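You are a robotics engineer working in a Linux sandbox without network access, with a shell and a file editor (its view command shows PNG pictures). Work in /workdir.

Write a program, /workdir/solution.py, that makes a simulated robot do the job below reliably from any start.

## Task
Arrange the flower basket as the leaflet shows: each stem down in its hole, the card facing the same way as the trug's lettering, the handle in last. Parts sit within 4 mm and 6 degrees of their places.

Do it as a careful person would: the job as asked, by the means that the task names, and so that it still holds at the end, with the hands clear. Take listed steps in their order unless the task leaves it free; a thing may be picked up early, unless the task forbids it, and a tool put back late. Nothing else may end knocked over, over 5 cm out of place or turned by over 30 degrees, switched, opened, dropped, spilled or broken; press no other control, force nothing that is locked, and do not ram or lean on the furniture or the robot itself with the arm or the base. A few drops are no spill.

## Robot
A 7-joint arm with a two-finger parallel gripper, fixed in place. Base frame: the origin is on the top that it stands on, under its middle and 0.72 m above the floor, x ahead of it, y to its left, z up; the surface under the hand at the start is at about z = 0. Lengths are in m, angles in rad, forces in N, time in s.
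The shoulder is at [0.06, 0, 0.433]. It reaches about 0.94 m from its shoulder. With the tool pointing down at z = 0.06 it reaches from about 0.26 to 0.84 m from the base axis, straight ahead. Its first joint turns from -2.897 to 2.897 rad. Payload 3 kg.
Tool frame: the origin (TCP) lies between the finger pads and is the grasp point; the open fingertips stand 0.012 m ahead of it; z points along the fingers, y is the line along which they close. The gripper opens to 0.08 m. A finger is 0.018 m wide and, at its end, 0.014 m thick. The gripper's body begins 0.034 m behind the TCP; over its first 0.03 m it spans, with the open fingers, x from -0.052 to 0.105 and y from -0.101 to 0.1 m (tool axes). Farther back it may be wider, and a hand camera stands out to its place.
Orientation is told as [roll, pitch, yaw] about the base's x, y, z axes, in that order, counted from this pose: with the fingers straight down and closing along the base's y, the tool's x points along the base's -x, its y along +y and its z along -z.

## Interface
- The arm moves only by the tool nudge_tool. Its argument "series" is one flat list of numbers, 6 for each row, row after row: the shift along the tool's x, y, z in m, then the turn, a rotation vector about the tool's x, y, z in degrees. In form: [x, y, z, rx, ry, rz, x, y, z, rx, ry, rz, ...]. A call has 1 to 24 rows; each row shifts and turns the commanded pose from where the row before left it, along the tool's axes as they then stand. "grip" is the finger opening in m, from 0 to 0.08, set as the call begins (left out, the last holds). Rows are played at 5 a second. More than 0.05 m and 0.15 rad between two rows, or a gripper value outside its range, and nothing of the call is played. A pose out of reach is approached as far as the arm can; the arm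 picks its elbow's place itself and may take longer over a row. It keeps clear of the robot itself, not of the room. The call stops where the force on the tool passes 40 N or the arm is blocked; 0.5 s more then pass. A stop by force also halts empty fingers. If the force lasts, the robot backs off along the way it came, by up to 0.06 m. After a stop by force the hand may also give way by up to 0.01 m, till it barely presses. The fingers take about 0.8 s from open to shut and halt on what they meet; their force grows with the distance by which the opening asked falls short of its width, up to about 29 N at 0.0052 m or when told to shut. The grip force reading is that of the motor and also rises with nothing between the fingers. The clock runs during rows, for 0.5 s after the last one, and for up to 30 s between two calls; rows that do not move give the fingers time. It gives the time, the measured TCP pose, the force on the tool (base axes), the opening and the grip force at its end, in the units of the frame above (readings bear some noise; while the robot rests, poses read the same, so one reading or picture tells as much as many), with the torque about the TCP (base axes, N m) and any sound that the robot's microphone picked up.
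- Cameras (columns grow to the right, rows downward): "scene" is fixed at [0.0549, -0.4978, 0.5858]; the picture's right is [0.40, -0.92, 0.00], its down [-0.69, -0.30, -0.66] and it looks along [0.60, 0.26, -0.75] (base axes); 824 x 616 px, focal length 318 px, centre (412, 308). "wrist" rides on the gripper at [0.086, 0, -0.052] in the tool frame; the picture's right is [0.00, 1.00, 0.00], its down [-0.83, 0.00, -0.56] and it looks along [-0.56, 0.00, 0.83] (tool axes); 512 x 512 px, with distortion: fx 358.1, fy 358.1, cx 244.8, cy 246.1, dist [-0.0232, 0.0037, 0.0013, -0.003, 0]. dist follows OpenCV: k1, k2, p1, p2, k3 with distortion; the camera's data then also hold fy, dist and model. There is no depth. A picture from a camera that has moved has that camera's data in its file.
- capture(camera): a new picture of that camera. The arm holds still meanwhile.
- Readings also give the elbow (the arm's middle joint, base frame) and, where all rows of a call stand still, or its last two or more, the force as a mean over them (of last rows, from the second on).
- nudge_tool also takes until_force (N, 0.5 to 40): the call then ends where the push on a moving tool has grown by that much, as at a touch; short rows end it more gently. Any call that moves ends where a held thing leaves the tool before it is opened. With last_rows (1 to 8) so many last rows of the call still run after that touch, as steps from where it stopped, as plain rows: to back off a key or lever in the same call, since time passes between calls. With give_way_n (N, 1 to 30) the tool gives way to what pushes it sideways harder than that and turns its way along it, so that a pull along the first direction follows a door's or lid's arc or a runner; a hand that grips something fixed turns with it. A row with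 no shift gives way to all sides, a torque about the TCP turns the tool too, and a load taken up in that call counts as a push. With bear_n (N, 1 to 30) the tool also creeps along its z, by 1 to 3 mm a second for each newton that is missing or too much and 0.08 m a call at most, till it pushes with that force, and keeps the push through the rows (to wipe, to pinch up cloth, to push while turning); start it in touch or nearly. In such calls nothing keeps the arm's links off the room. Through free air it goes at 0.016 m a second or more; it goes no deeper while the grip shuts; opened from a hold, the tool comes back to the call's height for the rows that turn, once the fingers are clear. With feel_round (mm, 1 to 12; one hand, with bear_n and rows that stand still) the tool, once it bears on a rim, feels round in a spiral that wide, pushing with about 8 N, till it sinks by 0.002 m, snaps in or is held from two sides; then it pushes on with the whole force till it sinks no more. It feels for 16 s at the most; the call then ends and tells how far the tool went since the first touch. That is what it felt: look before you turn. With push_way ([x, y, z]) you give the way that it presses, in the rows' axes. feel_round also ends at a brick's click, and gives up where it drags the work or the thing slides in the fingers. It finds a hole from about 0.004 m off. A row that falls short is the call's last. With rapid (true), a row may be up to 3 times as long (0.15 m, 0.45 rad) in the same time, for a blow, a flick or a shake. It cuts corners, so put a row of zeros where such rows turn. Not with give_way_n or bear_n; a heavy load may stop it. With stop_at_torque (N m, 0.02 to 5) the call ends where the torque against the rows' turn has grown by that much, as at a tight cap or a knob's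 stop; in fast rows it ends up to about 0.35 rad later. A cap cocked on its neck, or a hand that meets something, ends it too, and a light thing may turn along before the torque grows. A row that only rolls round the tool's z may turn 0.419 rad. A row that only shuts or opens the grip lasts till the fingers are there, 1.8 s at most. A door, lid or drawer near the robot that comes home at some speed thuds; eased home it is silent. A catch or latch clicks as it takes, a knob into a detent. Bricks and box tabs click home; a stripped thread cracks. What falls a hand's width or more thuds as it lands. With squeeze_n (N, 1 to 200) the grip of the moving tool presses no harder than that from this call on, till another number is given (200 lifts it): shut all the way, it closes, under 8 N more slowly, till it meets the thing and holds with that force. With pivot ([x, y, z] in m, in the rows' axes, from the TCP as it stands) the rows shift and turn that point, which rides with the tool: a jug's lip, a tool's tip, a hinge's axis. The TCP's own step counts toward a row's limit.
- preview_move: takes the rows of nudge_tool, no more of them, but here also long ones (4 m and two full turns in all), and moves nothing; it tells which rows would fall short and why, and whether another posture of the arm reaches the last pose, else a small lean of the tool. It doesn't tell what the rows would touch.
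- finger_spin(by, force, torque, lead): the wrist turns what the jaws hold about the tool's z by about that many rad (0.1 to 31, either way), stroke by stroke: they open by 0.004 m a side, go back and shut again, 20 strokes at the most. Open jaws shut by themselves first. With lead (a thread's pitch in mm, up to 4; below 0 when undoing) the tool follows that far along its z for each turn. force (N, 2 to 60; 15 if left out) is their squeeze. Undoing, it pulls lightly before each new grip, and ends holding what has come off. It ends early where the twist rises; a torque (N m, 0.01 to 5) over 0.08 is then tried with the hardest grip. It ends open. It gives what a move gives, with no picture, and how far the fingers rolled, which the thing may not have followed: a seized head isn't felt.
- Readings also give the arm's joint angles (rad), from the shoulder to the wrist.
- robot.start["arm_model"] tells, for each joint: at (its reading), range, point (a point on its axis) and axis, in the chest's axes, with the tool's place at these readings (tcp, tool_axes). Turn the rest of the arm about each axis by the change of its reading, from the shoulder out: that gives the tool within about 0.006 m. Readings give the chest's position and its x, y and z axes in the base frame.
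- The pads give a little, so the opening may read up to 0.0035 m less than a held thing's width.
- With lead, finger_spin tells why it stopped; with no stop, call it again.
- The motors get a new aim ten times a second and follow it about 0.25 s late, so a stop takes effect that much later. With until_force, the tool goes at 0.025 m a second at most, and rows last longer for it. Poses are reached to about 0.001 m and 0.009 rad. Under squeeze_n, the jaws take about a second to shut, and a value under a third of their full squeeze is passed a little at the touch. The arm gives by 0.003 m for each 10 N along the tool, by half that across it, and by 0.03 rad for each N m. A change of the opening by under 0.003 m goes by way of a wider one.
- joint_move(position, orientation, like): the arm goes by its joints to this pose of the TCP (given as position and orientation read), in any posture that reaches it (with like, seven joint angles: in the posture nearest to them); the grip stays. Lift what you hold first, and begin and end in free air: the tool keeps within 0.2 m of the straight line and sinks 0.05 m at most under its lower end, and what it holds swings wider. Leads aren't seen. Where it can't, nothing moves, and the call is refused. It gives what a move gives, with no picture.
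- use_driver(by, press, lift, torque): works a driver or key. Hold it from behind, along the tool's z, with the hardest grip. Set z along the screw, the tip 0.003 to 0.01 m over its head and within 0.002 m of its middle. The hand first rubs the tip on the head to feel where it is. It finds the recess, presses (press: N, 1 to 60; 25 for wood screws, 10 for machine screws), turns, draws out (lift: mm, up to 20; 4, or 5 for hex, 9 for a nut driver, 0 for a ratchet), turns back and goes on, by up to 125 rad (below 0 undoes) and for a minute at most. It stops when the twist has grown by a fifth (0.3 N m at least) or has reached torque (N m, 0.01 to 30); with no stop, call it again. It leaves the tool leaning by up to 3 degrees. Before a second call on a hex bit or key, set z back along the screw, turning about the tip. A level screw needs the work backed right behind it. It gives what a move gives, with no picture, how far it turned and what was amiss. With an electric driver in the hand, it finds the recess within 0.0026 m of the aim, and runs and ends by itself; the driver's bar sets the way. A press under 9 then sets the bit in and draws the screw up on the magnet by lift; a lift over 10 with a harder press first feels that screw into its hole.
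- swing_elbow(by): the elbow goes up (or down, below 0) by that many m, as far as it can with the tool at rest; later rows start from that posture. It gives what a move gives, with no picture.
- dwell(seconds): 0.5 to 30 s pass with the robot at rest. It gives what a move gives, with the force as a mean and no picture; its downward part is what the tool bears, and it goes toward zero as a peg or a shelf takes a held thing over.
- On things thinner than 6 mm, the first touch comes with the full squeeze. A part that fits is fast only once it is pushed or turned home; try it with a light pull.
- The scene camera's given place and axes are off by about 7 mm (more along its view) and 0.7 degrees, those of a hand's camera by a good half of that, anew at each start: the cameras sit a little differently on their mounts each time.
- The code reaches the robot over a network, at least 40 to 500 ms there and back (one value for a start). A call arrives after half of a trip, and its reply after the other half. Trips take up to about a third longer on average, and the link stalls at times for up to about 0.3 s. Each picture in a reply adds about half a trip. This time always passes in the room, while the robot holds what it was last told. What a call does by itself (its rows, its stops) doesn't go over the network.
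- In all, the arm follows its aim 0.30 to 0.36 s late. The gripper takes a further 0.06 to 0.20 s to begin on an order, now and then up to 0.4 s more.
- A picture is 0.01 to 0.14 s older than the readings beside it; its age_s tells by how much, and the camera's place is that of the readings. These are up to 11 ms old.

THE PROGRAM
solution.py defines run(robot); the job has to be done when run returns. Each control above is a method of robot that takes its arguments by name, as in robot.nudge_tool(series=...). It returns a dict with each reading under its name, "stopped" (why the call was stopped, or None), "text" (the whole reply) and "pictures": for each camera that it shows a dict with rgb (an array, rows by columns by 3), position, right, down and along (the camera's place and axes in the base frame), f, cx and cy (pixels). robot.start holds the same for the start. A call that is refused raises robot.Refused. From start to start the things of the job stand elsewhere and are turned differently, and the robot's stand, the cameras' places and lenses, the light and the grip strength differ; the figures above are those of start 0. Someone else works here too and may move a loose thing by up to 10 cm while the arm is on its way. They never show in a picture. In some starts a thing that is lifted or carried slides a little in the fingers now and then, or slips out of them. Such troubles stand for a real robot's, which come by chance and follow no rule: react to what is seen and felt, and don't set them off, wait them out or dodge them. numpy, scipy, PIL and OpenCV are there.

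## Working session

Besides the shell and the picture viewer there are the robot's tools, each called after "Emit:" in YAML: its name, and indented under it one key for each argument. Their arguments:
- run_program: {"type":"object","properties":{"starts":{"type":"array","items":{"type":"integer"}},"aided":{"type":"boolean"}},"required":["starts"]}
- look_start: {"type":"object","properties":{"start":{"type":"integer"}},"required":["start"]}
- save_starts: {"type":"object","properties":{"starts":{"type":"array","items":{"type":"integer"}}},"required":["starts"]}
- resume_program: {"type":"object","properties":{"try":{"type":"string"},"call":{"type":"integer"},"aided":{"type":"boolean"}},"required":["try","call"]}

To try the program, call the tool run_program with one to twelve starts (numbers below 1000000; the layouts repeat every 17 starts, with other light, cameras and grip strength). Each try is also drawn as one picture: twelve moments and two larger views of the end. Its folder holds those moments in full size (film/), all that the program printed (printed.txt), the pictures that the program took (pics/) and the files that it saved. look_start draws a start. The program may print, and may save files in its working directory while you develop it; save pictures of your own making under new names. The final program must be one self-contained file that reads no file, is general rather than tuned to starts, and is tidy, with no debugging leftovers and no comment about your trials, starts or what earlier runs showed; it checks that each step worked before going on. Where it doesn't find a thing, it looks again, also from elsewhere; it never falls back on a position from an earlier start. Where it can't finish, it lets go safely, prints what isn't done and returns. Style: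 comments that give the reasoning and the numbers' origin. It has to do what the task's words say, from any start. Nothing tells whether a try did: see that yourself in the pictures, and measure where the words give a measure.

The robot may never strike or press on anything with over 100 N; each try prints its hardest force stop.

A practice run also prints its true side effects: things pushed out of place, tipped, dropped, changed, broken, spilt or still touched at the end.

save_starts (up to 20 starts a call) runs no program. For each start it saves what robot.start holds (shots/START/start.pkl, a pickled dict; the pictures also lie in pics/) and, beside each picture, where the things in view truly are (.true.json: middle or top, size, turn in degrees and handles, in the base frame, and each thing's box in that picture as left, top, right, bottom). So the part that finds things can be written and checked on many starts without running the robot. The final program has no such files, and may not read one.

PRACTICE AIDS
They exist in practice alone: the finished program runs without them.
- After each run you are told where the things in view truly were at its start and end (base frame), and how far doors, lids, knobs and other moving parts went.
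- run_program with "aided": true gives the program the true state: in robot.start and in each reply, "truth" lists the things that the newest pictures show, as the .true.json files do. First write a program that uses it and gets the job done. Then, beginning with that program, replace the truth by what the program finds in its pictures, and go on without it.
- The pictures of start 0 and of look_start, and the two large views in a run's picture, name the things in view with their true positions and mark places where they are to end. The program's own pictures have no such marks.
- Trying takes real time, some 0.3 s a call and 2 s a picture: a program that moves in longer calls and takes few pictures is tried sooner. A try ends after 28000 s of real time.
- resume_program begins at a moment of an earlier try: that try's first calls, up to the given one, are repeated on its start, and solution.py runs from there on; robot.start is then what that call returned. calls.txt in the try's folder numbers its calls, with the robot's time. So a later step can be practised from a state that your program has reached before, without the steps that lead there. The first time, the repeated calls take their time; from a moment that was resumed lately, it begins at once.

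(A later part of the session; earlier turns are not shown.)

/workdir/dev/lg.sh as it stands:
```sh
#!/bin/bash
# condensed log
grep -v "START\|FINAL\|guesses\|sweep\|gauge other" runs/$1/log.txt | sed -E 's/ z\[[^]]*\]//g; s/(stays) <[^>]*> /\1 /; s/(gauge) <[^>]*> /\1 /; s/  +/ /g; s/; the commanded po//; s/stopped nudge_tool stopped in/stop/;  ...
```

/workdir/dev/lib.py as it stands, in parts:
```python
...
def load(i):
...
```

```bash
cd /workdir; for k in 36 37; do echo "=== $k"; grep "START" runs/017_start$k/log.txt | sed -E 's/ z\[[^]]*\]//g; s/  +/ /g' | grep "brick\|card\|handle\|trug" | cut -c1-120; dev/lg.sh 017_start$k 230 | sed -n '/PLAN/,$p' | head -34; done
```

```text
=== 36
[81|148|34] START <trug [0.33 0.143 0.025] err[ 0.1 0.2 -0. ] dtilt0 dyaw-0.1>
[81|148|34] START <handle board [ 0.318 -0.152 0.018] err[ 0.1 -0.4 -0. ] dtilt0 dyaw-0.1>
[81|148|34] START <handle [ 0.388 -0.157 0.109] err[ 0. -0. 0.1] dtilt0 dyaw0.0>
[81|148|34] START <card [ 0.341 -0.154 0.045] err[-0.5 0.2 -0. ] dtilt-1 dyaw0.1>
[81|148|34] START <brick [ 0.264 -0.148 0.036] err[ 0.5 -0.1 -0.5] dtilt1 dyaw179.7>
[81|148|52] PLAN brick in the trug 1.03 <brick [ 0.264 -0.148 0.036] err[ 0.5 -0.1 -0.5] dtilt1 dyaw179.7> -36/w54/z54/o80
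[86|179|53] stays <brick [ 0.264 -0.148 0.036] err[ 0.7 -0.1 -0.5] dtilt1 dyaw179.9> 1 0.794 1 0.000611
[88|184|53] reached <brick [ 0.264 -0.148 0.036] err[ 0.7 -0.1 -0.5] dtilt1 dyaw179.9> [-0.5 0.3 -0.1] [0.1 0.3 0.8]
[89|186|53] gripped 0.0533 0.054
[92|199|56] POSTURE off [-0.18 0. 0.18 -0. 0. 0. 0. ]
[94|200|56] gauge rigid 1.21 0.95
[94|200|56] gauge <brick [0.215 0.145 0.153] err[-0.3 0.8 -0.8] dtilt-0 dyaw0.2> [-0.4 -0. -0.3] [-0.4 -0.4 -0.4] 0.0533
[96|203|56] stays <trug [0.33 0.143 0.025] err[-0.3 0.3 -0. ] dtilt0 dyaw-0.1> 2 0.854 1 0.000418
[101|209|56] above <brick [0.329 0.143 0.084] err[ 0.1 -0. -0.5] dtilt-1 dyaw0.5>
[103|216|56] felt <brick [0.329 0.145 0.041] err[-0.2 0.6 -0.8] dtilt-1 dyaw-0.5> [-1.4 -0.8] depth 37.8 of 0.038 [ 0.1 -1.1 0.9] False False
[110|227|58] stays <trug [0.33 0.143 0.025] err[-0.2 0.3 0. ] dtilt0 dyaw-0.1> 2 0.913 0.84 0.000127
[110|227|58] stays <brick [0.329 0.144 0.041] err[0.4 0.4 0. ] dtilt0 dyaw-0.3> 2 0.929 0.757 0.00145
[110|227|58] stays <brick [0.329 0.145 0.041] err[ 0.4 0.7 -0. ] dtilt0 dyaw-0.3> 2 0.948 0.757 0.000233
[110|227|97] PLAN card in hole 3 of the front row 1.72 <card [ 0.341 -0.154 0.045] err[-0.5 0.2 -0. ] dtilt-1 dyaw0.1> 9/w40/z66/o58
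[119|278|99] stays <card [ 0.341 -0.154 0.045] err[0. 0.1 0.1] dtilt-2 dyaw-0.3> 1 0.608 0.798 0.000962
[121|283|99] reached <card [ 0.341 -0.154 0.045] err[0. 0.1 0.1] dtilt-2 dyaw-0.3> [-0.1 -0.2 -0.7] [0.4 0.4 0.3]
[123|286|99] gripped 0.04 0.04
[127|293|100] gauge rigid 1.04 0.741
[127|293|100] gauge <card [ 0.286 -0.212 0.193] err[0.7 0.2 1. ] dtilt0 dyaw-1.6> [-0.4 0.1 -0. ] [ 0.7 -0.3 -0.9] 0.0392
[129|301|106] REFUSED joint_move it found no way there; nothing moved {'position': array([ 0.56 , -0.069, 0.347]), 'orientation': array([-0.035, -0.548, -0.306]), 'like': array([ 0.09 , -0.115, -0.323, 2.612, -0.853, 0.14 , 0.894]
[130|305|106] go failed True False [ 0.045 -0.117 -0.278 2.616 -0.834 0.14 0.873] [ 0.8866 0.1925 -0.0049 2.7967 1.9454 -0.1107 -1.1073]
[133|311|107] REFUSED joint_move it found no way there; nothing moved {'position': array([0.224, 0.232, 0.224]), 'orientation': array([ 0.014, -0.152, 0.035]), 'like': array([ 0.163, 0.12 , 1.061, 2.659, 2.526, -0.423, -1.397])}
[134|314|108] go failed True False [ 0.058 -0.63 1.347 3.033 1.192 0.483 0.216] [ 0.8866 0.1925 -0.0049 2.7967 1.9454 -0.1107 -1.1073]
[134|314|112] go failed False False [ 0.058 -0.63 1.347 3.033 1.192 0.483 0.216] [ 0.8866 0.1925 -0.0049 2.7967 1.9454 -0.1107 -1.1073]
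[134|314|151] MISHAP there is no room to set the card down as it is held
[134|314|151] MISHAP there is no room to set the card down as it is held
[134|314|151] MISHAP there is no room to set the card down as it is held
[134|314|151] MISHAP there is no room to set the card down as it is held
[134|314|151] MISHAP there is no room to set the card down as it is held
[134|314|151] MISHAP there is no room to set the card down as it is held
[134|314|151] MISHAP there is no room to set the card down as it is held
[134|314|151] MISHAP there is no room to set the card down as it is held
[134|314|151] MISHAP there is no room to set the card down as it is held
[134|314|151] MISHAP there is no room to set the card down as it is held
=== 37
[80|154|36] START <trug [0.225 0.382 0.025] err[-0.5 -1.1 0. ] dtilt0 dyaw0.2>
[80|154|36] START <handle board [0.306 0.01 0.018] err[-1.1 -1.2 -0. ] dtilt0 dyaw0.1>
[80|154|36] START <handle [0.373 0.034 0.11 ] err[ 0.4 -0.2 0.9] dtilt1 dyaw0.3>
[80|154|36] START <card [0.327 0.017 0.045] err[-1.5 -1.5 0. ] dtilt-2 dyaw0.2>
[80|154|36] START <brick [ 0.28 -0.063 0.037] err[-0.9 -1.4 0. ] dtilt0 dyaw-0.0>
[80|154|59] PLAN brick in the trug inf None None
[80|154|168] PLAN brick in the trug inf None None
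[80|154|168] MISHAP the brick is out of the hand's reach
[87|197|170] stays <handle board [0.306 0.01 0.018] err[-1. -0.6 0. ] dtilt0 dyaw-0.0> 2 0.845 0.792 0.000977
[87|197|170] stays <brick [ 0.28 -0.063 0.037] err[-1.3 -1.3 0. ] dtilt0 dyaw-0.1> 2 0.977 1 0.000666
[87|197|171] stays <handle [0.372 0.033 0.11 ] err[-0.6 -0.7 1. ] dtilt0 dyaw0.2> 2 0.496 1 0.00295
[87|197|171] stays <card [0.327 0.018 0.045] err[-1.7 -1.3 -0. ] dtilt-1 dyaw0.1> 2 0.678 0.851 0.000679
[87|197|178] PLAN brick in the trug inf None None
[87|197|268] PLAN brick in the trug inf None None
[87|197|268] MISHAP the brick is out of the hand's reach
[92|234|269] stays <handle board [0.306 0.01 0.018] err[-1. -0.6 0. ] dtilt0 dyaw0.1> 2 0.927 0.893 0.000315
[92|234|269] stays <brick [ 0.28 -0.063 0.037] err[-1. -1.2 0. ] dtilt0 dyaw-0.1> 2 0.977 1 0.00037
[92|234|270] stays <handle [0.372 0.033 0.11 ] err[-0.5 -0.9 1. ] dtilt0 dyaw0.2> 2 0.588 1 0.000685
[92|234|270] stays <card [0.327 0.018 0.045] err[-1.7 -1.4 -0. ] dtilt-1 dyaw0.4> 2 0.858 0.841 0.000448
[92|234|278] PLAN brick in the trug inf None None
[92|234|358] PLAN brick in the trug inf None None
[92|234|358] MISHAP the brick is out of the hand's reach
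[97|271|359] stays <handle board [0.306 0.01 0.018] err[-1.1 -0.5 0. ] dtilt0 dyaw0.1> 2 0.976 0.908 0.00015
[97|271|359] stays <brick [ 0.28 -0.063 0.037] err[-1. -1.3 0. ] dtilt0 dyaw-0.2> 2 0.95 1 0.000397
[97|271|360] stays <handle [0.373 0.033 0.11 ] err[-0.5 -0.9 1.1] dtilt1 dyaw0.2> 2 0.62 1 0.000351
[97|271|360] stays <card [0.327 0.018 0.045] err[-1.7 -1.1 -0. ] dtilt-1 dyaw0.5> 2 0.875 0.861 0.000581
[97|271|368] PLAN brick in the trug inf None None
[97|271|454] PLAN brick in the trug inf None None
[97|271|454] MISHAP the brick is out of the hand's reach
[101|306|455] stays <handle board [0.306 0.011 0.018] err[-1.1 -0.5 0. ] dtilt0 dyaw0.1> 2 0.922 0.898 0.000122
[101|306|456] stays <brick [ 0.28 -0.063 0.037] err[-1.1 -1.1 0. ] dtilt0 dyaw-0.1> 2 0.968 1 0.000335
[101|306|456] stays <handle [0.372 0.033 0.11 ] err[-0.6 -0.9 1.1] dtilt0 dyaw0.1> 2 0.596 1 0.000478
[101|306|456] stays <card [0.327 0.018 0.045] err[-1.7 -1.2 -0. ] dtilt-1 dyaw0.5> 2 0.859 0.842 0.000487
[101|306|464] PLAN brick in the trug inf None None
[101|306|553] PLAN brick in the trug inf None None
[101|306|553] MISHAP the brick is out of the hand's reach
[106|342|554] stays <handle board [0.306 0.011 0.018] err[-1. -0.4 0. ] dtilt0 dyaw0.1> 2 0.985 0.907 9.98e-05
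[106|342|555] stays <brick [ 0.28 -0.063 0.037] err[-1. -1.2 0. ] dtilt0 dyaw-0.2> 2 0.95 1 0.000436
[106|342|555] stays <handle [0.372 0.033 0.11 ] err[-0.6 -0.8 1.2] dtilt0 dyaw0.2> 2 0.597 1 0.000244
```

```bash
cd /workdir; for k in 41 43; do echo "=== $k"; dev/lg.sh 017_start$k 230 | sed -n '/PLAN/,$p' | head -42; done
```

```text
=== 41
[107|267|68] PLAN brick in the trug 0.857 <brick [ 0.27 -0.216 0.037] err[-0.5 -0.5 -0. ] dtilt0 dyaw-0.4> 0/w54/z54/o80
[116|315|70] stays <brick [ 0.271 -0.216 0.037] err[ 0.2 -0.4 -0. ] dtilt0 dyaw-0.5> 1 1 1 0.000726
[118|322|70] reached <brick [ 0.271 -0.216 0.037] err[ 0.2 -0.4 -0. ] dtilt0 dyaw-0.5> [-0.4 0. -0.6] [ 0.4 -0.3 -0.3]
[119|324|70] gripped 0.0536 0.054
[121|330|88] go failed False False [-0.175 0.34 -0.881 2.571 -2.482 -0.431 -2.768] [-0.0795 0.1956 0.5351 2.8367 -0.6331 0.1684 -3.4314]
[124|357|93] REFUSED joint_move it found no way there; nothing moved {'position': array([0.385, 0.244, 0.187]), 'orientation': array([ 0. , -0. , -1.778]), 'like': array([-0.167, 0.193, 0.727, 2.687, -0.399, 0.334, -3.575])}
[125|362|93] go failed True False [-0.232 -0.091 0.412 2.384 -2.431 -0.182 -2.255] [-0.0795 0.1956 0.5351 2.8367 -0.6331 0.1684 -3.4314]
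[126|362|97] REFUSED joint_move it found no way there; nothing moved {'position': array([0.429, 0.288, 0.218]), 'orientation': array([ 0. , -0. , -1.778]), 'like': array([-0.152, 0.239, 0.769, 2.497, -0.353, 0.497, -3.588])}
[127|370|97] go failed True False [-0.426 0.344 1.019 2.482 -0.581 0.548 -3.428] [-0.0795 0.1956 0.5351 2.8367 -0.6331 0.1684 -3.4314]
[129|373|97] gauge rigid 1.19 0.981
[129|373|97] gauge <brick [0.34 0.2 0.131] err[ 0.1 -0.5 -0.3] dtilt1 dyaw180.0> [-0. 0.2 0.2] [-0.5 0.2 0.1] 0.0536
[131|376|98] stays <trug [0.392 0.15 0.025] err[-0.5 -0. 0. ] dtilt0 dyaw0.1> 2 0 0 0
[136|385|98] above <brick [0.392 0.151 0.084] err[ 0.8 0.1 -0.3] dtilt-1 dyaw-179.9>
[138|393|98] felt <brick [0.392 0.151 0.041] err[ 0.2 0.3 -0.8] dtilt0 dyaw-179.9> [ 1.4 -0.5] depth 37.8 of 0.038 [-0.2 0.7 -0.7] False False
[146|413|101] stays <trug [0.391 0.15 0.025] err[-0.7 -0.3 0. ] dtilt0 dyaw0.2> 2 0.935 0.852 0.000378
[146|413|102] stays <brick [0.391 0.151 0.041] err[-0.5 -0.1 0. ] dtilt0 dyaw-179.9> 2 0.909 0.565 0.00116
[146|413|102] stays <brick [0.391 0.151 0.041] err[-0.5 0. -0. ] dtilt0 dyaw-179.8> 2 0.926 0.565 0.000183
[146|413|133] PLAN card in hole 3 of the front row 1.82 <card [ 0.351 -0.18 0.045] err[-1.3 0.3 -0. ] dtilt-1 dyaw0.1> 16/w40/z66/o58
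[153|460|135] stays <card [ 0.351 -0.179 0.045] err[-1.4 0.5 -0.2] dtilt-1 dyaw-0.3> 1 0.593 0.81 0.000561
[155|467|135] reached <card [ 0.351 -0.179 0.045] err[-1.4 0.5 -0.2] dtilt-1 dyaw-0.3> [ 0.9 0.6 -0. ] [ 0.2 -0.4 -0.4]
[157|472|135] gripped 0.0402 0.04
[162|483|136] REFUSED joint_move it found no way there; nothing moved {'position': array([ 0.53 , -0.165, 0.408]), 'orientation': array([-0.742, 0.369, 0.953]), 'like': array([-0.547, -0.277, 0.242, 2.582, -1.229, 0.45 , -0.344])}
[163|488|136] go failed True False [-1.897 -0.887 1.333 2.197 -2.314 -0.532 1.124] [ 0.2916 0.0745 0.0927 2.6953 0.2552 0.6213 -2.7761]
[163|488|137] go failed False False [-1.897 -0.887 1.333 2.197 -2.314 -0.532 1.124] [ 0.2916 0.0745 0.0927 2.6953 0.2552 0.6213 -2.7761]
[164|488|138] gauge rigid 0.383 0.315
[164|488|138] gauge <card [ 0.536 -0.185 0.39 ] err[-1.9 -0.5 0.9] dtilt0 dyaw1.1> [-0.1 0.2 0. ] [-1. -0.2 0.2] 0.0396
[164|488|139] go failed False False [-1.897 -0.887 1.333 2.197 -2.314 -0.532 1.124] [ 0.2712 0.2203 0.0927 2.6213 0.278 0.5433 -2.8276]
[164|488|140] go failed False False [-1.897 -0.887 1.333 2.197 -2.314 -0.532 1.124] [ 0.2712 0.2203 0.0927 2.6213 0.278 0.5433 -2.8276]
[164|488|172] go failed False False [-1.897 -0.887 1.333 2.197 -2.314 -0.532 1.124] [ 0.2811 0.0717 0.102 2.7011 0.2812 0.6101 -2.8025]
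[164|488|173] go failed False False [-1.897 -0.887 1.333 2.197 -2.314 -0.532 1.124] [ 0.2811 0.0717 0.102 2.7011 0.2812 0.6101 -2.8025]
[165|488|173] gauge rigid 0.417 0.348
[165|488|173] gauge <card [ 0.536 -0.185 0.39 ] err[-1.8 -0.4 0.8] dtilt0 dyaw0.2> [-0.1 0.1 0. ] [ 0.1 -0.2 -0.1] 0.0396
[165|488|174] go failed False False [-1.897 -0.887 1.333 2.197 -2.314 -0.532 1.124] [ 0.2736 0.2199 0.0913 2.6222 0.273 0.5406 -2.8213]
[165|488|176] go failed False False [-1.897 -0.887 1.333 2.197 -2.314 -0.532 1.124] [ 0.2736 0.2199 0.0913 2.6222 0.273 0.5406 -2.8213]
[165|488|212] go failed False False [-1.897 -0.887 1.333 2.197 -2.314 -0.532 1.124] [ 0.2836 0.0712 0.1007 2.702 0.2762 0.6076 -2.7963]
[165|488|213] go failed False False [-1.897 -0.887 1.333 2.197 -2.314 -0.532 1.124] [ 0.2836 0.0712 0.1007 2.702 0.2762 0.6076 -2.7963]
[166|488|214] gauge rigid 0.432 0.364
[166|488|214] gauge <card [ 0.536 -0.185 0.39 ] err[-1.7 -0.3 0.7] dtilt0 dyaw0.4> [-0.1 0.1 0.1] [ 0.2 -0.2 -0.1] 0.0396
[166|488|215] go failed False False [-1.897 -0.887 1.333 2.197 -2.314 -0.532 1.124] [ 0.2764 0.2192 0.0898 2.6233 0.2675 0.5378 -2.8146]
[166|488|216] go failed False False [-1.897 -0.887 1.333 2.197 -2.314 -0.532 1.124] [ 0.2764 0.2192 0.0898 2.6233 0.2675 0.5378 -2.8146]
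[166|488|216] MISHAP the card did not go into its place
[166|488|220] go failed False False [-1.897 -0.887 1.333 2.197 -2.314 -0.532 1.124] [-1.5056 0.1234 0.7252 2.7872 -2.0427 -0.0538 1.4992]
=== 43
[93|195|54] PLAN brick in the trug inf None None
[93|195|91] PLAN brick in the trug inf None None
[93|195|91] MISHAP the brick is out of the hand's reach
[101|242|92] stays <handle board [ 0.201 -0.256 0.018] err[-0.2 -0.3 -0. ] dtilt0 dyaw0.1> 2 0.924 0.89 0.00047
[101|242|92] stays <brick [ 0.139 -0.246 0.037] err[-0. -0.6 -0. ] dtilt0 dyaw-0.2> 2 0.981 1 0.000304
[101|242|93] stays <handle [ 0.239 -0.315 0.109] err[-0. 0.4 0.2] dtilt0 dyaw0.1> 2 0.58 1 0.00138
[101|242|93] stays <card [ 0.213 -0.275 0.045] err[-0.9 0.1 0. ] dtilt-1 dyaw-0.0> 2 0.926 0.877 0.000598
[101|242|97] PLAN brick in the trug inf None None
[101|242|138] PLAN brick in the trug 1.98 <brick [ 0.139 -0.246 0.037] err[-0. -0.6 -0. ] dtilt0 dyaw-0.2> 7/w54/z54/o80
[109|290|140] stays <brick [ 0.139 -0.245 0.037] err[-0.2 -0.4 -0. ] dtilt0 dyaw-0.3> 1 0.908 1 0.000396
[111|296|140] reached <brick [ 0.139 -0.245 0.037] err[-0.2 -0.4 -0. ] dtilt0 dyaw-0.3> [-0.2 -0.1 -0.9] [-0.5 0.3 0.2]
[112|298|140] gripped 0.0535 0.054
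[113|303|145] go failed False False [-0.387 0.396 -0.398 2.827 2.135 0.042 -0.328] [ 0.6456 0.0895 -0.3568 2.9543 1.5484 0.0932 -2.0937]
[113|303|150] go failed False False [-0.387 0.396 -0.398 2.827 2.135 0.042 -0.328] [ 0.6456 0.0895 -0.3568 2.9543 1.5484 0.0932 -2.0937]
[114|303|150] gauge rigid 1.33 1
[114|303|150] gauge <brick [ 0.129 -0.219 0.088] err[-0.3 -0.6 -1. ] dtilt0 dyaw179.7> [0. 0.3 0.6] [-0.3 0.2 0.2] 0.0535
[114|303|154] go failed False False [-0.387 0.396 -0.398 2.827 2.135 0.042 -0.328] [ 0.6925 0.3367 -0.2776 2.7239 1.7283 0.1357 -2.1324]
[114|303|159] go failed False False [-0.387 0.396 -0.398 2.827 2.135 0.042 -0.328] [ 0.6925 0.3367 -0.2776 2.7239 1.7283 0.1357 -2.1324]
[114|303|221] go failed False False [-0.387 0.396 -0.398 2.827 2.135 0.042 -0.328] [ 0.6448 0.0884 -0.3545 2.9521 1.5713 0.0896 -2.1186]
[114|303|226] go failed False False [-0.387 0.396 -0.398 2.827 2.135 0.042 -0.328] [ 0.6448 0.0884 -0.3545 2.9521 1.5713 0.0896 -2.1186]
[115|303|227] gauge rigid 1.33 1
[115|303|227] gauge <brick [ 0.129 -0.219 0.088] err[-0.4 -0.6 -1. ] dtilt0 dyaw179.7> [-0.1 0. 0. ] [ 0.1 0. -0. ] 0.0535
[115|303|233] go failed False False [-0.387 0.396 -0.398 2.827 2.135 0.042 -0.328] [ 0.6911 0.3359 -0.2774 2.7249 1.7228 0.1372 -2.1279]
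[115|303|238] go failed False False [-0.387 0.396 -0.398 2.827 2.135 0.042 -0.328] [ 0.6911 0.3359 -0.2774 2.7249 1.7228 0.1372 -2.1279]
[115|303|296] go failed False False [-0.387 0.396 -0.398 2.827 2.135 0.042 -0.328] [ 0.6435 0.0872 -0.355 2.9535 1.563 0.091 -2.1119]
[115|303|300] go failed False False [-0.387 0.396 -0.398 2.827 2.135 0.042 -0.328] [ 0.6435 0.0872 -0.355 2.9535 1.563 0.091 -2.1119]
[116|303|301] gauge rigid 1.33 1
[116|303|301] gauge <brick [ 0.129 -0.219 0.088] err[-0.4 -0.6 -1. ] dtilt0 dyaw179.7> [-0.1 0. 0. ] [ 0. -0. -0.] 0.0535
[116|303|306] go failed False False [-0.387 0.396 -0.398 2.827 2.135 0.042 -0.328] [ 0.6905 0.3356 -0.2773 2.7253 1.7209 0.1377 -2.1263]
[116|303|311] go failed False False [-0.387 0.396 -0.398 2.827 2.135 0.042 -0.328] [ 0.6905 0.3356 -0.2773 2.7253 1.7209 0.1377 -2.1263]
[116|303|311] MISHAP the brick did not go into its place
[116|303|311] MISHAP there is no room to set the brick down as it is held
[116|303|311] MISHAP there is no room to set the brick down as it is held
[116|303|311] MISHAP there is no room to set the brick down as it is held
[116|303|311] MISHAP there is no room to set the brick down as it is held
[116|303|311] MISHAP there is no room to set the brick down as it is held
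[116|303|311] MISHAP there is no room to set the brick down as it is held
[116|303|311] MISHAP there is no room to set the brick down as it is held
[116|303|311] MISHAP there is no room to set the brick down as it is held
[116|303|311] Traceback (most recent call last):
 File "solution.py", line 2827, in run
 job.build()
```

```bash
cd /workdir; sed -n 125,135p runs/017_start36/calls.txt | cut -c1-420; ls dev; python3 - <<'EOF'
import pickle,numpy as np
s=pickle.load(open('/workdir/shots/0/start.pkl','rb'))
print(np.round(s['arm_model']['range'],3)); print(np.round(s['arm_model']['axis'],2)); print(np.round(s['arm_model']['point'],3)); print(s['arm_model']['at'])
EOF
grep -c REFUSED runs/01[3-7]*/log.txt | grep -v ":0" | tr '\n' ' '
```

```text
125 290.6 s nudge_tool
126 293.1 s nudge_tool
127 293.9 s capture
128 301.3 s joint_move
129 304.8 s nudge_tool
130 307.7 s nudge_tool
131 310.7 s joint_move
132 314.4 s nudge_tool
133 350.0 s nudge_tool
134 352.7 s nudge_tool
135 354.0 s nudge_tool
TR.pkl
base.py
cal.pkl
ed.py
fin.py
found.pkl
lg.sh
lib.py
mk.sh
mkcache.py
mont.py
o1.py
o2.py
o3.py
t_big.py
t_cal.py
t_diag.py
t_dry.py
t_gauge.py
t_gauge2.py
t_gauge3.py
t_h1.py
t_handle.py
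t_map.py
t_parts.py
t_plan.py
t_prof.py
t_route.py
t_s1.py
t_search.py
t_stays.py
t_table.py
x_cache.py
x_census.py
x_exp.py
x_log.py
x_phys.py
x_run.py
x_survey.py
[[-2.862  2.862]
 [-1.728  1.728]
 [-2.862  2.862]
 [ 0.105  3.037]
 [-2.862  2.862]
 [-0.576  3.124]
 [-3.648  2.077]]
[[ 0.    0.    1.  ]
 [ 0.77  0.63  0.  ]
 [-0.03  0.03  1.  ]
 [ 0.78  0.63  0.  ]
 [ 0.51 -0.63 -0.58]
 [ 0.78  0.63  0.  ]
 [ 0.    0.   -1.  ]]
[[ 0.06   0.     0.   ]
 [ 0.06   0.     0.   ]
 [ 0.051  0.011  0.316]
 [ 0.103 -0.053  0.319]
 [ 0.331 -0.333  0.165]
 [ 0.331 -0.333  0.165]
 [ 0.386 -0.402  0.058]]
[-0.88541, -0.04468, -0.00297, 2.2314, -0.00017, 0.95487, -0.88872]
runs/013_start11/log.txt:1 runs/013_start4/log.txt:21 runs/013_start9/log.txt:1 runs/014_start17/log.txt:4 runs/014_start21/log.txt:2 runs/014_start23/log.txt:17 runs/014_start24/log.txt:1 runs/014_start25/log.txt:3 runs/014_start26/log.txt:3 runs/014_start28/log.txt:10 runs/014_start35/log.txt:1 runs/015_start12/log.txt:1 runs/016_start0/log.txt:1 runs/017_start36/log.txt:2 runs/017_start38/log.txt:1 runs/017_start41/log.txt:3 runs/017_start42/log.txt:1 runs/017_start48/log.txt:4 runs/017_start49/log.txt:3 runs/017_start50/log.txt:3 
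```

```bash
cd /workdir; for r in runs/01[4-7]*; do grep -A1 REFUSED $r/log.txt | grep -v "^--" | sed -E "s/REFUSED joint_move//; s/array//g; s/'(position|orientation|like)'://g; s/ +/ /g; s/it found no way there; nothing moved/NW/" | awk -v r=${r#runs/} '/NW/{printf "\n%s %s", r, $0; next} /go failed/{sub(/\] \[.*/,"",$0); printf " >> %s",$0}' ; done | cut -c1-230 | awk 'NR%1==0' | head -70; grep -h REFUSED runs/01[3-7]*/log.txt | sed -E 's/^\[[^]]*\] //; s/\{.*//' | sort | uniq -c
```

```text
014_start17 [241|554|112] NW { ([ 0.043, -0.45 , 0.219]), ([-0. , -0.96 , 0.524]), ([-1.94 , 0.478, 0.088, 2.073, 0.577, 1.408, -2.716])}
014_start17 [245|563|113] NW { ([ 0.011, -0.478, 0.441]), ([-0.134, -0.5 , 0.604]), ([-0.857, -0.076, -0.962, 2.092, 0.373, 1.398, -2.5 ])}
014_start17 [321|744|139] NW { ([ 0.115, -0.334, 0.256]), ([-0. , -1.134, 1.309]), ([-1.624, 0.383, 0.06 , 2.17 , 0.232, 1.702, -2.976])}
014_start17 [353|820|150] NW { ([ 0.043, -0.516, 0.093]), ([ 0.191, -0. , 3.142]), ([-1.619, 0.608, 0.013, 2.373, 0.01 , -0.03 , 1.524])}
014_start21 [202|479|107] NW { ([ 0.393, -0.338, 0.076]), ([ 0. , 0. , -0.524]), ([-0.962, 0.599, 0.106, 2.38 , -0.349, 0.175, -0.006])}
014_start21 [242|582|122] NW { ([ 0.398, -0.064, 0.218]), ([ 0.014, -0.96 , -1.059]), ([ 1.121, -0.084, -1.029, 2.912, -1.812, 0.936, -3.479])}
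014_start23 [206|451|119] NW { ([-0.162, -0.124, 0.89 ]), ([ 0.37 , -0.753, 2.041]), ([ 2.059, -1.262, 0.318, 1.718, 0.505, 1.769, 0.437])}
014_start23 [435|937|210] NW { ([ 0.004, -0.008, 0.944]), ([-1.406, -0.046, -1.565]), ([ 2.757, -1.515, -0.07 , 2.115, 0.411, 1.208, -1.822])}
014_start23 [472|1013|221] NW { ([0.9 , 0.156, 0.258]), ([ 0.508, 0.37 , -2.562]), ([ 0.311, 1.021, -0.153, 1.106, -0.46 , 0.572, -3.027])}
014_start23 [536|1152|253] NW { ([ 0.222, -0.4 , 0.298]), ([ 0.408, -0.304, -2.259]), ([-1.125, 0.015, 0.106, 2.417, 2.596, -0.258, -1.468])}
014_start23 [540|1162|255] NW { ([ 0.226, -0.461, 0.374]), ([ 0.599, 0.127, -2.419]), ([-1.315, -0.222, 0.1 , 2.607, 1.007, 0.388, 0.366])}
014_start23 [544|1170|257] NW { ([ 0.165, -0.482, 0.406]), ([ 0.319, -0.725, -1.721]), ([-0.982, -0.283, -0.367, 2.792, 0.106, -0.164, 0.11 ])}
014_start23 [581|1248|274] NW { ([0.655, 0.546, 0.21 ]), ([ 0.067, -0.201, -0.599]), ([ 0.81 , 1.094, -0.06 , 0.949, -0.155, 1.001, 1.454])}
014_start23 [622|1339|290] NW { ([-0.025, 0.017, 0.876]), ([-0.2 , -0.679, -2.419]), ([-2.376, -1.258, -0.03 , 1.813, -0.258, 1.899, -0.077])}
014_start23 [772|1663|355] NW { ([0.539, 0.678, 0.273]), ([ 0.35 , 0.149, -1.617]), ([ 0.704, 1.033, 0.501, 1.048, -0.815, 0.931, -3.288])}
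014_start23 [775|1672|356] NW { ([0.536, 0.652, 0.208]), ([ 0.057, 0.049, -0.611]), ([0.922, 1.157, 0.016, 0.817, 0.041, 1.112, 1.524])}
014_start23 [779|1685|356] NW { ([0.505, 0.712, 0.245]), ([ 0.55 , 0.339, -2.018]), ([ 1.193, 1.079, -0.181, 0.993, -0.546, 0.832, -2.714])}
014_start23 [825|1787|378] NW { ([0.009, 0.331, 0.896]), ([-0.835, -0.292, -2.743]), ([ 2.548, -0.941, -0.367, 1.849, -0.273, 1.3 , -1.277])}
014_start23 [934|2018|425] NW { ([0.817, 0.262, 0.259]), ([-0.214, -0.177, 2.344]), ([ 0.294, 0.982, -0.016, 1.026, 0.31 , 1.043, -2.184])}
014_start23 [972|2094|438] NW { ([0.64 , 0.552, 0.21 ]), ([-0.182, 0.074, 2.388]), ([ 0.784, 0.989, -0.021, 1.159, -0.066, 0.809, -1.579])}
014_start23 [1035|2232|467] NW { ([0.14 , 0.041, 0.707]), ([-0.347, 0.047, 2.672]), ([ 1.756, -1.495, -0.045, 2.244, -0.336, 2.109, -1.148])}
014_start23 [1045|2253|471] NW { ([-0.017, -0.226, 0.866]), ([-0.784, -0.186, -2.431]), ([ 1.837, -1.425, 0.023, 1.465, 0.621, 2.295, -1.317])}
014_start23 [1067|2304|484] NW { ([ 0.338, -0.246, 0.695]), ([ 0.133, -0.737, -1.554]), ([-1.338, -1.041, 0.47 , 2.387, 0.141, 1.029, 0.538])}
014_start24 [296|660|155] NW { ([0.436, 0.075, 0.29 ]), ([-0.013, -1.134, 0.797]), ([ 0.146, -0.26 , -0.184, 2.941, 2.082, 0.822, -2.738])}
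014_start25 [131|286|85] NW { ([0.36 , 0.253, 0.194]), ([-0. , -0.157, 0.117]), ([ 1.968, 0.24 , -1.063, 2.785, 0.643, 0.16 , 0.181])}
014_start25 [134|290|88] NW { ([0.36 , 0.253, 0.194]), ([-0. , -0.157, 0.117]), ([ 1.968, 0.24 , -1.063, 2.785, 0.643, 0.16 , 0.181])}
014_start25 [137|296|90] NW { ([0.36 , 0.253, 0.194]), ([-0. , -0.157, 0.117]), ([ 1.968, 0.24 , -1.063, 2.785, 0.643, 0.16 , 0.181])}
014_start26 [86|220|112] NW { ([0.396, 0.068, 0.138]), ([-0. , -0.067, -2.298]), ([ 1.102, 0.326, -0.673, 2.776, 0.808, 0.244, 1.949])}
014_start26 [88|223|115] NW { ([0.396, 0.006, 0.169]), ([-0. , -0.067, -2.298]), ([ 1.253, 0.196, -1.064, 2.86 , 0.507, 0.272, 1.997])}
014_start26 [90|229|119] NW { ([0.396, 0.006, 0.169]), ([-0. , -0.067, -2.298]), ([ 1.253, 0.196, -1.064, 2.86 , 0.507, 0.272, 1.997])}
014_start28 [190|428|101] NW { ([0.476, 0.05 , 0.247]), ([ 0. , -0.785, 3.142]), ([ 0.062, 0.375, 0.029, 2.069, 0.056, 1.482, -3.075])}
014_start28 [535|1190|223] NW { ([-0.012, -0.183, 0.445]), ([-0.296, 0.679, -0.808]), ([-0.502, -1.247, -0.561, 2.818, -0.792, 2.213, -0.052])}
014_start28 [547|1225|230] NW { ([0.031, 0.282, 0.781]), ([-0.16 , -0.063, 2.593]), ([ 1.61 , -0.713, 0.046, 1.821, -0.013, 1.867, -0.945])}
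014_start28 [638|1443|269] NW { ([-0.325, 0.199, 0.367]), ([-0.449, 0.227, 0.231]), ([ 0.925, 1.286, 1.763, 2.366, -0.759, 1.332, -3.335])}
014_start28 [820|1852|342] NW { ([ 0.005, -0.226, 0.649]), ([0.257, 0.481, 2.644]), ([ 2.413, -1.446, 0.276, 2.311, 0.943, 2.64 , 0.558])}
014_start28 [1156|2600|473] NW { ([0.124, 0.014, 0.7 ]), ([ 0.249, 0.322, -2.523]), ([ 2.548, -1.307, 0.043, 2.138, -0.335, 2.638, -1.436])}
014_start28 [1168|2632|479] NW { ([0.011, 0.089, 0.721]), ([0.098, 0.066, 2.11 ]), ([ 1.529, -1.101, 0.072, 2.064, 0.149, 2.28 , -0.458])}
014_start28 [1675|3746|700] NW { ([0.816, 0.089, 0.409]), ([ 0.761, -0.097, -2.316]), ([ 0.397, 0.542, -0.218, 1.526, -0.773, 0.839, -3.314])}
014_start28 [1678|3756|701] NW { ([ 0.7 , -0.05 , 0.393]), ([ 0.066, -0.199, -0.6 ]), ([-0.081, 0.219, 0.011, 1.945, -0.065, 0.773, 0.566])}
014_start28 [1828|4090|777] NW { ([-0.288, 0.214, 0.336]), ([ 0.161, 0.392, -2.665]), ([-1.924, -1.283, -1.354, 2.266, -1.084, 1.95 , -0.052])}
014_start35 [175|421|127] NW { ([ 0.372, -0.01 , 0.193]), ([ 0. , -0.157, 0.682]), ([ 0.369, 0.234, -0.688, 2.619, -2.285, -0.372, 1.352])}
015_start12 [19|56|19] NW { ([0.329, 0. , 0.184]), ([0.005, 0.204, 1.561]), ([ 1.283, 0.588, -1.327, 2.661, -2.272, -0.486, 0.773])} >> [21|66|19] go failed True False [ 1.044 0.51 -1.105 2.679 -2.197 -0.497 -0.384
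016_start0 [127|256|43] NW { ([ 0.6 , -0.289, 0.575]), ([-1.005, -0.666, 1.01 ]), ([-0.271, -0.17 , -0.139, 2.181, 1.536, 0.189, -2.471])} >> [129|262|43] go failed True False [-0.019 -0.18 -0.368 2.18 1.508 0.148 -2.466
017_start36 [129|301|106] NW { ([ 0.56 , -0.069, 0.347]), ([-0.035, -0.548, -0.306]), ([ 0.09 , -0.115, -0.323, 2.612, -0.853, 0.14 , 0.894])} >> [130|305|106] go failed True False [ 0.045 -0.117 -0.278 2.616 -0.834 0.14 0.873
017_start36 [133|311|107] NW { ([0.224, 0.232, 0.224]), ([ 0.014, -0.152, 0.035]), ([ 0.163, 0.12 , 1.061, 2.659, 2.526, -0.423, -1.397])} >> [134|314|108] go failed True False [ 0.058 -0.63 1.347 3.033 1.192 0.483 0.216
017_start38 [225|516|108] NW { ([ 0.43 , -0.304, 0.076]), ([-0. , 0.262, -0.524]), ([-0.701, 0.631, 0.016, 2.206, -0.097, 0.566, -0.075])} >> [227|529|108] go failed True False [-0.749 0.632 0.059 2.201 -0.145 0.574 -0.045
017_start41 [124|357|93] NW { ([0.385, 0.244, 0.187]), ([ 0. , -0. , -1.778]), ([-0.167, 0.193, 0.727, 2.687, -0.399, 0.334, -3.575])} >> [125|362|93] go failed True False [-0.232 -0.091 0.412 2.384 -2.431 -0.182 -2.255
017_start41 [126|362|97] NW { ([0.429, 0.288, 0.218]), ([ 0. , -0. , -1.778]), ([-0.152, 0.239, 0.769, 2.497, -0.353, 0.497, -3.588])} >> [127|370|97] go failed True False [-0.426 0.344 1.019 2.482 -0.581 0.548 -3.428
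017_start41 [162|483|136] NW { ([ 0.53 , -0.165, 0.408]), ([-0.742, 0.369, 0.953]), ([-0.547, -0.277, 0.242, 2.582, -1.229, 0.45 , -0.344])} >> [163|488|136] go failed True False [-1.897 -0.887 1.333 2.197 -2.314 -0.532 1.124
017_start42 [339|772|156] NW { ([0.285, 0.38 , 0.255]), ([-0. , -0.785, -2.618]), ([ 0.798, 0.384, 0.123, 2.042, 0.239, 1.46 , -2.854])} >> [341|781|156] go failed True False [ 0.469 0.422 0.471 2.046 0.127 1.44 -2.749
017_start48 [99|238|81] NW { ([ 0.575, -0.037, 0.294]), ([-0.173, 0.625, 2.32 ]), ([ 0.661, 0.085, -0.817, 2.474, -1.539, 0.174, -1.026])} >> [101|252|81] go failed True False [ 0.236 0.059 -0.386 2.475 -1.559 0.209 -1.026
017_start48 [145|341|100] NW { ([ 0.147, -0.301, 0.297]), ([ 0.345, -0.033, -2.451]), ([-0.264, -0.399, -0.882, 2.689, 2.533, -0.431, -1.334])} >> [147|355|100] go failed True False [-0.243 -0.412 -0.894 2.695 2.501 -0.438 -1.3 
017_start48 [149|359|103] NW { ([ 0.473, -0.283, 0.344]), ([-0.574, -0.185, 0.92 ]), ([-0.418, -0.104, -0.052, 2.619, 1.047, 0.058, -2.367])} >> [151|369|103] go failed True False [ 0.04 -0.126 -0.52 2.644 0.899 0.01 -2.255
017_start48 [335|782|163] NW { ([0.517, 0.393, 0.21 ]), ([ 0. , 0.785, -1.047]), ([0.134, 0.594, 0.445, 1.985, 0.803, 0.8 , 0.93 ])} >> [337|789|163] go failed True False [0.147 0.592 0.435 1.986 0.806 0.799 0.925
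017_start49 [105|252|85] NW { ([0.339, 0.471, 0.297]), ([-0.174, -0.524, 1.947]), ([ 0.577, 0.127, 0.5 , 2.418, 1.026, 0.253, -1.8 ])} >> [107|259|85] go failed True False [ 0.642 0.122 0.435 2.417 1.035 0.26 -1.803
017_start49 [136|348|134] NW { ([0.311, 0.385, 0.188]), ([ 0. , -0.436, -0.001]), ([ 2.35 , 0.669, -1.024, 2.58 , 0.83 , 0.17 , 0.636])} >> [137|355|135] go failed True False [ 1.559 0.56 -0.307 2.093 2.543 -0.464 -1.307
017_start49 [140|356|137] NW { ([0.325, 0.36 , 0.227]), ([ 0.004, -0.432, -0.001]), ([ 2.504, 0.607, -1.25 , 2.66 , 0.778, 0.218, 0.592])} >> [141|362|137] go failed True False [ 1.438 0.415 -0.223 2.183 2.449 -0.504 -1.299
017_start50 [124|287|121] NW { ([0.315, 0.374, 0.194]), ([-0. , -0.157, 0.022]), ([ 1.776, 0.27 , -0.718, 2.607, 0.156, 0.255, 0.912])} >> [125|290|121] go failed True False [ 0.11 0.494 0.862 2.248 2.014 -0.426 -1.227
017_start50 [126|290|123] NW { ([0.315, 0.374, 0.264]), ([-0. , -0.157, 0.022]), ([ 2.018, -0.012, -1.041, 2.605, -0.31 , 0.471, 1.226])} >> [127|295|124] go failed True False [ 0.949 0.29 0.031 2.379 1.138 -0.044 -0.286
017_start50 [503|1112|240] NW { ([0.356, 0.472, 0.299]), ([-1.833, 1.571, 0. ]), ([ 1.408, 1.09 , -0.2 , 1.079, -0.72 , 2.309, -0.737])} >> [505|1121|240] go failed True False [ 1.829 1.361 -0.991 1.124 -0.204 2.122 -1.089
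     23 REFUSED joint_move it found no way there; nothing moved
     60 REFUSED joint_move it found no way there; nothing moved 
```

```bash
cd /workdir; echo == 38; dev/lg.sh 017_start38 200 | sed -n '/PLAN card/,$p' | grep -v "stays" | head -64; echo == 40;  dev/lg.sh 017_start40 200 | grep -i "card\|calib\|big" | head -20; echo == 44; cat runs/017_start44/log.txt | cut -c1-250 | sed -E 's/ z\[[^]]*\]//g; s/  +/ /g' | head -40
```

```text
== 38
[116|275|71] PLAN card in hole 3 of the front row 0.0546 <card [ 0.744 -0.352 0.045] err[3.5 5.3 0.4] dtilt16 dyaw-7.7> 0/w40/z66/o58
[123|293|72] reached <card [ 0.744 -0.351 0.045] err[3.5 5.5 0.5] dtilt16 dyaw-7.8> [0.6 0. 0.2] [-0.1 0.2 -0.1]
[124|295|72] gripped 0.0395 0.04
[129|305|73] gauge rigid 0.892 0.651
[129|305|73] gauge <card [ 0.593 -0.15 0.238] err[ 4.6 3.2 -1.6] dtilt-16 dyaw-8.8> [-0.2 -0.2 -0.3] [0.2 0.2 0. ] 0.0395
[136|316|73] above <card [ 0.54 -0.098 0.113] err[ 5.2 3.6 -1.4] dtilt-16 dyaw-8.0>
[138|322|73] stop row 10: touch [-0.2, -0.8, 0.3]
[138|322|73] felt <card [ 0.539 -0.098 0.086] err[ 5.2 3.5 -1.4] dtilt-16 dyaw-8.1> [ 1.3 -0.7] depth 21.4 of 0.028 [-0.2 -0.8 0.3] False True
[145|334|75] present <card [ 0.541 -0.097 0.079] err[9.1 6.6 6. ] dtilt-95 dyaw-2.1> 24 12 0.413
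[145|334|75] PLAN pink rose in hole 2 of the front row inf None None
[145|334|76] LAY ANEW <pink rose [0.537 0.081 0.015] err[-0.7 0.4 -0.1] dtilt0> rim/w26/z59/o42R 2.29
[150|346|76] reached <pink rose [0.538 0.081 0.015] err[ 0. 0.1 -0. ] dtilt0> [-1.4 -0.3 -1. ] [-0.1 -0.6 -0.3]
[153|351|76] gripped 0.0209 0.026
[166|384|82] settle <pink rose [ 0.393 -0.344 0.015] err[-0.2 -0.9 -0.1] dtilt0> 2 0.553 0.732 [ 0.58 0.06 -0.02 0.57 0.61 0.56 0.62]
[166|384|85] PLAN pink rose in hole 2 of the front row 0.851 <pink rose [ 0.393 -0.344 0.015] err[-0.2 -0.9 -0.1] dtilt0> 45/w30/z63/o46
[171|398|85] reached <pink rose [ 0.393 -0.344 0.015] err[-0.3 -0.7 -0. ] dtilt0> [ 0.8 -0.2 -0.4] [-0.1 -0.5 0.6]
[172|400|85] gripped 0.0139 0.03
[177|414|87] stem end -0.0006 -0.15 0.993
[177|414|87] stem end 0.0471 -0.35 0.946
[177|414|87] gauge <pink rose [ 0.481 -0.065 0.148] err[-0.2 -0.2 0.2] dtilt-0> [-0. -0.1 -0. ] [ 1.2 -0. -1.2] 0.0138
[192|442|93] present <card [ 0.541 -0.098 0.079] err[8.7 6.2 6. ] dtilt-95 dyaw-2.0> 36 12 0.318
[196|452|95] stem end -0.0006 0.6 0.925
[196|452|95] stem end 0.0471 -1.88 0.837
[196|452|95] gauge <pink rose [ 0.482 -0.066 0.148] err[-1.3 2.2 2.1] dtilt-1> [0. 0.1 0. ] [-0.5 -0.2 0.5] 0.0139
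[199|457|96] above <pink rose [ 0.517 -0.066 0.11 ] err[-1.1 1.4 1.4] dtilt-2>
[200|459|96] stop row 8: touchs [0.4, -0.5, 0.8]
[200|459|96] felt <pink rose [ 0.517 -0.066 0.107] err[-0.5 1.4 1.6] dtilt-2> [-0.1 -0.5] depth -0.641 of 0.028 [ 0.4 -0.5 0.8] False True
[206|467|96] above <pink rose [ 0.517 -0.062 0.109] err[-0.5 1.7 2.2] dtilt-1>
[208|473|96] stop row 13: touch [0.5, 0.1, 1.0]
[208|473|96] felt <pink rose [ 0.517 -0.063 0.08 ] err[-0.4 1.8 1.6] dtilt-1> [ 2.5 -0.4] depth 26.4 of 0.028 [0.5 0.1 1. ] False True
[213|482|97] present <pink rose [ 0.518 -0.065 0.078] err[ 0.9 -0.5 0. ] dtilt-2> 24 24 0.99
[213|482|97] PLAN pink rose in hole 4 of the front row inf None None
[213|482|101] LAY ANEW <pink rose [ 0.221 -0.003 0.009] err[-0.7 -0.9 -0.6] dtilt-1> 75/w4/z34/o21 2.94
[221|508|103] reached <pink rose [ 0.222 -0.002 0.009] err[-0.3 -0. -0.6] dtilt-1> [-0.3 -0.4 0.1] [0.2 0. 1.1]
[222|509|103] gripped 0.0015 0.004
[225|516|108] REFUSED joint_move it found no way there; nothing moved {'position': array([ 0.43 , -0.304, 0.076]), 'orientation': array([-0. , 0.262, -0.524]), 'like': array([-0.701, 0.631, 0.016, 2.2
[227|529|108] go failed True False [-0.749 0.632 0.059 2.201 -0.145 0.574 -0.045] [-0.7012 0.6306 0.0163 2.2057 -0.0966 0.5661 -0.0748]
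[237|548|110] settle <pink rose [ 0.43 -0.306 0.013] err[-0.7 -1. -1.8] dtilt-5> 2 0.568 0.74 [ 0.56 0.61 -0.02 0.44 0.56 0.63 0.61]
[237|548|111] PLAN pink rose in hole 4 of the front row 0.687 <pink rose [ 0.43 -0.306 0.013] err[-0.7 -1. -1.8] dtilt-5> 45/w30/z63/o46
[242|561|111] reached <pink rose [ 0.43 -0.306 0.013] err[-1. -0.7 -1.8] dtilt-5> [-0.6 0. 0.1] [-0.1 -0.3 -0.4]
[243|563|111] gripped 0.0139 0.03
[248|576|112] stem end -0.0006 -1.65 0.999
[248|576|112] stem end 0.0471 -0.85 0.938
[248|576|112] gauge <pink rose [ 0.617 -0.182 0.235] err[ 1.2 -0.4 0. ] dtilt-3> [0.8 0.1 0.8] [ 0.2 0.1 -0.2] 0.0139
[255|586|113] above <pink rose [ 0.565 -0.13 0.111] err[ 0.8 -0.2 -0.8] dtilt-3>
[257|593|113] felt <pink rose [ 0.565 -0.13 0.08 ] err[ 1.6 -0.8 0. ] dtilt-3> [-0.6 0.1] depth 26 of 0.028 [-0.1 -0.8 0.5] False False
[262|601|114] present <pink rose [ 0.565 -0.13 0.078] err[ 2. -1.1 0. ] dtilt-3> 24 24 0.987
[262|601|128] PLAN red rose in hole 1 of the front row 2.02 <red rose [ 0.308 -0.07 0.015] err[-0.4 -1.1 -0. ] dtilt-0> -90/w30/z63/o46
[268|631|130] reached <red rose [ 0.308 -0.069 0.015] err[-0. -0.4 -0. ] dtilt-0> [0.2 0.3 0.2] [ 1. 0.9 -0.9]
[269|633|130] gripped 0.0134 0.03
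[276|653|134] stem end -0.0006 2.85 0.298
[276|653|134] stem end 0.0471 -97.1 0
[276|653|134] gauge <red rose [ 0.54 -0.034 0.202] err[0.4 0.1 0.3] dtilt0> [0. 0. 0.] [ 0. -0. -0.1] 0.0133
[281|662|135] above <red rose [ 0.494 -0.033 0.111] err[0.1 0.1 0.1] dtilt0>
[283|668|135] felt <red rose [ 0.494 -0.032 0.083] err[0.3 0.1 0.4] dtilt0> [0. 0.8] depth 22.6 of 0.021 [-0.8 0.4 0. ] False False
[290|684|138] present <red rose [ 0.495 -0.032 0.078] err[0.5 0.7 0. ] dtilt-2> 24 24 0.944
[290|684|138] PLAN red rose in hole 5 of the front row inf None None
[290|684|139] LAY ANEW <red rose [0.469 0.124 0.015] err[-0.6 -0.1 -0. ] dtilt-0> 75/w4/z34/o21 2.05
[296|698|139] reached <red rose [0.469 0.124 0.015] err[-0.7 0. 0. ] dtilt0> [-0.6 -0.1 -0.4] [0.6 0. 0.5]
[297|700|140] gripped 0.0016 0.004
[310|730|145] settle <red rose [ 0.413 -0.287 0.013] err[-1. -0.6 -1.7] dtilt-5> 2 0.719 0.741 [0.65 0.26 0.45 0.66 0.65 0.65 0.66]
[310|730|146] PLAN red rose in hole 5 of the front row 0.902 <red rose [ 0.413 -0.287 0.013] err[-1. -0.6 -1.7] dtilt-5> 35/w30/z63/o46
[315|745|147] reached <red rose [ 0.413 -0.286 0.013] err[-0.6 0. -1.7] dtilt-5> [-1.1 0.5 -0.8] [ 0.1 -0.1 0.2]
[316|746|147] gripped 0.0137 0.03
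== 40
[9|9|4] big <trug [ 0.39 -0.037 0.025] err[ 1.6 -3.2 -0. ] dtilt0 dyaw179.9> 0.906 0.445 0.433
[9|9|4] big <flower board [0.64 0.17 0.017] err[ 1.4 -3.2 -0. ] dtilt0 dyaw179.0> <flower board [ 0.102 -0.224 0.017] FALSE? dtilt0 dyaw-179.2> 0.83 0.669
[9|9|5] big <leaflet [ 0.675 -0.135 0.133] err[ 1.1 -5. -0. ] dtilt0 dyaw0.1> 0.852
[22|33|7] calibrated <trug [ 0.388 -0.035 0.025] err[-0.5 -0.7 -0. ] dtilt0 dyaw-179.7> 0.951 [ 0.0006 -0.0025 -0.0035] [-0.0028 0.0036 -0.007 ]
[38|61|13] settle <card [ 0.121 -0.237 0.045] err[ 0.3 -0.9 -0. ] dtilt-1 dyaw-1.5> 2 0.141 0.348 [ 0.07 0.11 -0.15 0.15 -0.05]
[53|90|17] settle <card [0.677 0.348 0.006] FALSE? dtilt83 dyaw-39.7> 2 0.375 0.11 [-0.11 -0.09 -0.07]
[57|97|19] settle <card [ 0.5 -0.201 0.074] FALSE? dtilt89 dyaw89.4> 2 0.423 0.277 [-0.01 0.07]
[62|106|20] settle <card [ 0.597 -0.038 0.019] FALSE? dtilt66 dyaw144.5> 2 0.121 0.0773 [-0.2]
[86|156|40] settle <card [0.772 0.041 0.075] FALSE? dtilt11 dyaw156.8> 2 0.522 0.274 [ 0.09 0.08 -0.09 -0.01 0.02]
[90|165|41] settle <card [ 0.495 -0.211 0.06 ] FALSE? dtilt69 dyaw75.5> 2 0.445 0.165 [0.01]
[97|178|43] settle <card [ 0.012 -0.122 0.035] FALSE? dtilt17 dyaw-43.3> 2 0.394 0.427 [-0.22 0.21 -0.19 -0.11 -0.13]
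[99|181|44] settle <card [ 0.109 -0.359 0.092] FALSE? dtilt45 dyaw82.9> 2 0.384 0.115 [-0.11]
[104|190|46] settle <card [ 0.129 -0.058 0.104] FALSE? dtilt71 dyaw-163.9> 2 0.0254 0 [-0.29]
[131|246|54] settle <card [0.772 0.041 0.075] FALSE? dtilt11 dyaw156.8> 2 0.522 0.274 [ 0.09 0.08 -0.09 -0.01 0.02]
[138|260|57] settle <card [ 0.121 -0.237 0.045] err[-0.1 -0.6 -0. ] dtilt-2 dyaw-152.8> 2 0.0663 0 [-0.13 -0.16 -0.1 0.09]
[138|260|57] settle <card [ 0.075 -0.111 0.109] FALSE? dtilt92 dyaw-16.2> 2 0.256 0.152 [-0.1]
[163|330|81] MISHAP no card was found
[172|344|84] settle <card [ 0.537 -0.141 0.091] FALSE? dtilt53 dyaw177.0> 2 0.398 0.374 [-0.1 0.15 -0.01 0.09]
[176|352|87] settle <card [ 0.675 -0.215 -0.001] FALSE? dtilt83 dyaw-85.1> 2 0.248 0 [0.01 0.05]
[182|365|89] settle <card [ 0.553 -0.309 0.019] FALSE? dtilt58 dyaw111.4> 2 0.0268 0 [-0.23]
== 44
[7|13|3] sweep [0.13 0.31 0.015] 211 71
[12|25|5] sweep [-0.35 0.22 0.015] 71 0
[13|25|9] sweep [-0.23 0.52 0.015] 25 25
[13|25|9] sweep [-0.53 -0.02 0.015] 11 11
[13|25|10] big 0.63
[13|25|10] big <flower board [0.145 0.306 0.017] err[-0.4 -2.5 -0. ] dtilt0 dyaw0.6> 0.8 0.585
[14|25|10] sweep [-0.56 -0.05 0.015] 250 250
[14|25|12] sweep [-0.23 0.58 0.015] 202 202
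[14|25|13] sweep [-0.59 0.22 0.015] 151 151
[19|44|14] sweep [0.43 0.13 0.015] 121 86
[20|46|14] sweep [-0.53 0.46 0.015] 86 86
[20|46|15] sweep [0.31 0.61 0.015] 67 67
[20|46|15] sweep [-0.41 -0.2 0.015] 50 50
[20|46|15] sweep [-0.02 0.64 0.015] 33 33
[26|60|16] sweep [-0.23 -0.11 0.015] 19 11
[26|60|17] big <trug [0.5 0.267 0.025] err[-1.8 -1.9 -0. ] dtilt0 dyaw-179.7> 0.863 0.63
[26|60|17] big <flower board [0.146 0.306 0.017] err[ 0.9 -1.9 -0. ] dtilt0 dyaw0.6> 0.827 0.585
[27|60|18] sweep [-0.23 0.67 0.015] 673 673
[27|60|18] sweep [-0.71 0.04 0.015] 605 605
[27|60|19] sweep [-0.62 0.43 0.015] 536 536
[27|60|20] sweep [0.37 0.67 0.015] 472 472
[27|60|20] sweep [-0.59 -0.23 0.015] 410 410
[27|60|21] sweep [0.04 0.73 0.015] 348 348
[27|60|21] sweep [-0.47 0.64 0.015] 292 292
[27|60|22] sweep [0.55 0.52 0.015] 241 241
[27|60|22] sweep [-0.68 0.22 0.015] 198 198
[27|60|23] sweep [-0.38 -0.32 0.015] 154 154
[27|60|30] sweep [ 0.19 -0.14 0.015] 122 122
[27|60|31] sweep [-0.2 0.82 0.015] 102 102
[27|60|31] sweep [-0.74 -0.14 0.015] 84 84
[27|60|32] sweep [0.22 0.73 0.015] 67 67
[27|60|37] sweep [-0.23 0.52 0.015] 50 50
[27|60|37] sweep [-0.65 0.61 0.015] 34 34
[27|60|38] big <trug [0.5 0.267 0.025] err[-1.8 -1.9 -0. ] dtilt0 dyaw-179.7> 0.863 0.63
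[27|60|38] big <flower board [0.146 0.306 0.017] err[ 0.9 -1.9 -0. ] dtilt0 dyaw0.6> 0.827 0.585
[27|60|38] Traceback (most recent call last):
 File "solution.py", line 2825, in run
 world.survey(); _dump(world,'world.pkl')
 ~~~~~~~~~~~~^^
 File "solution.py", line 1676, in survey
```

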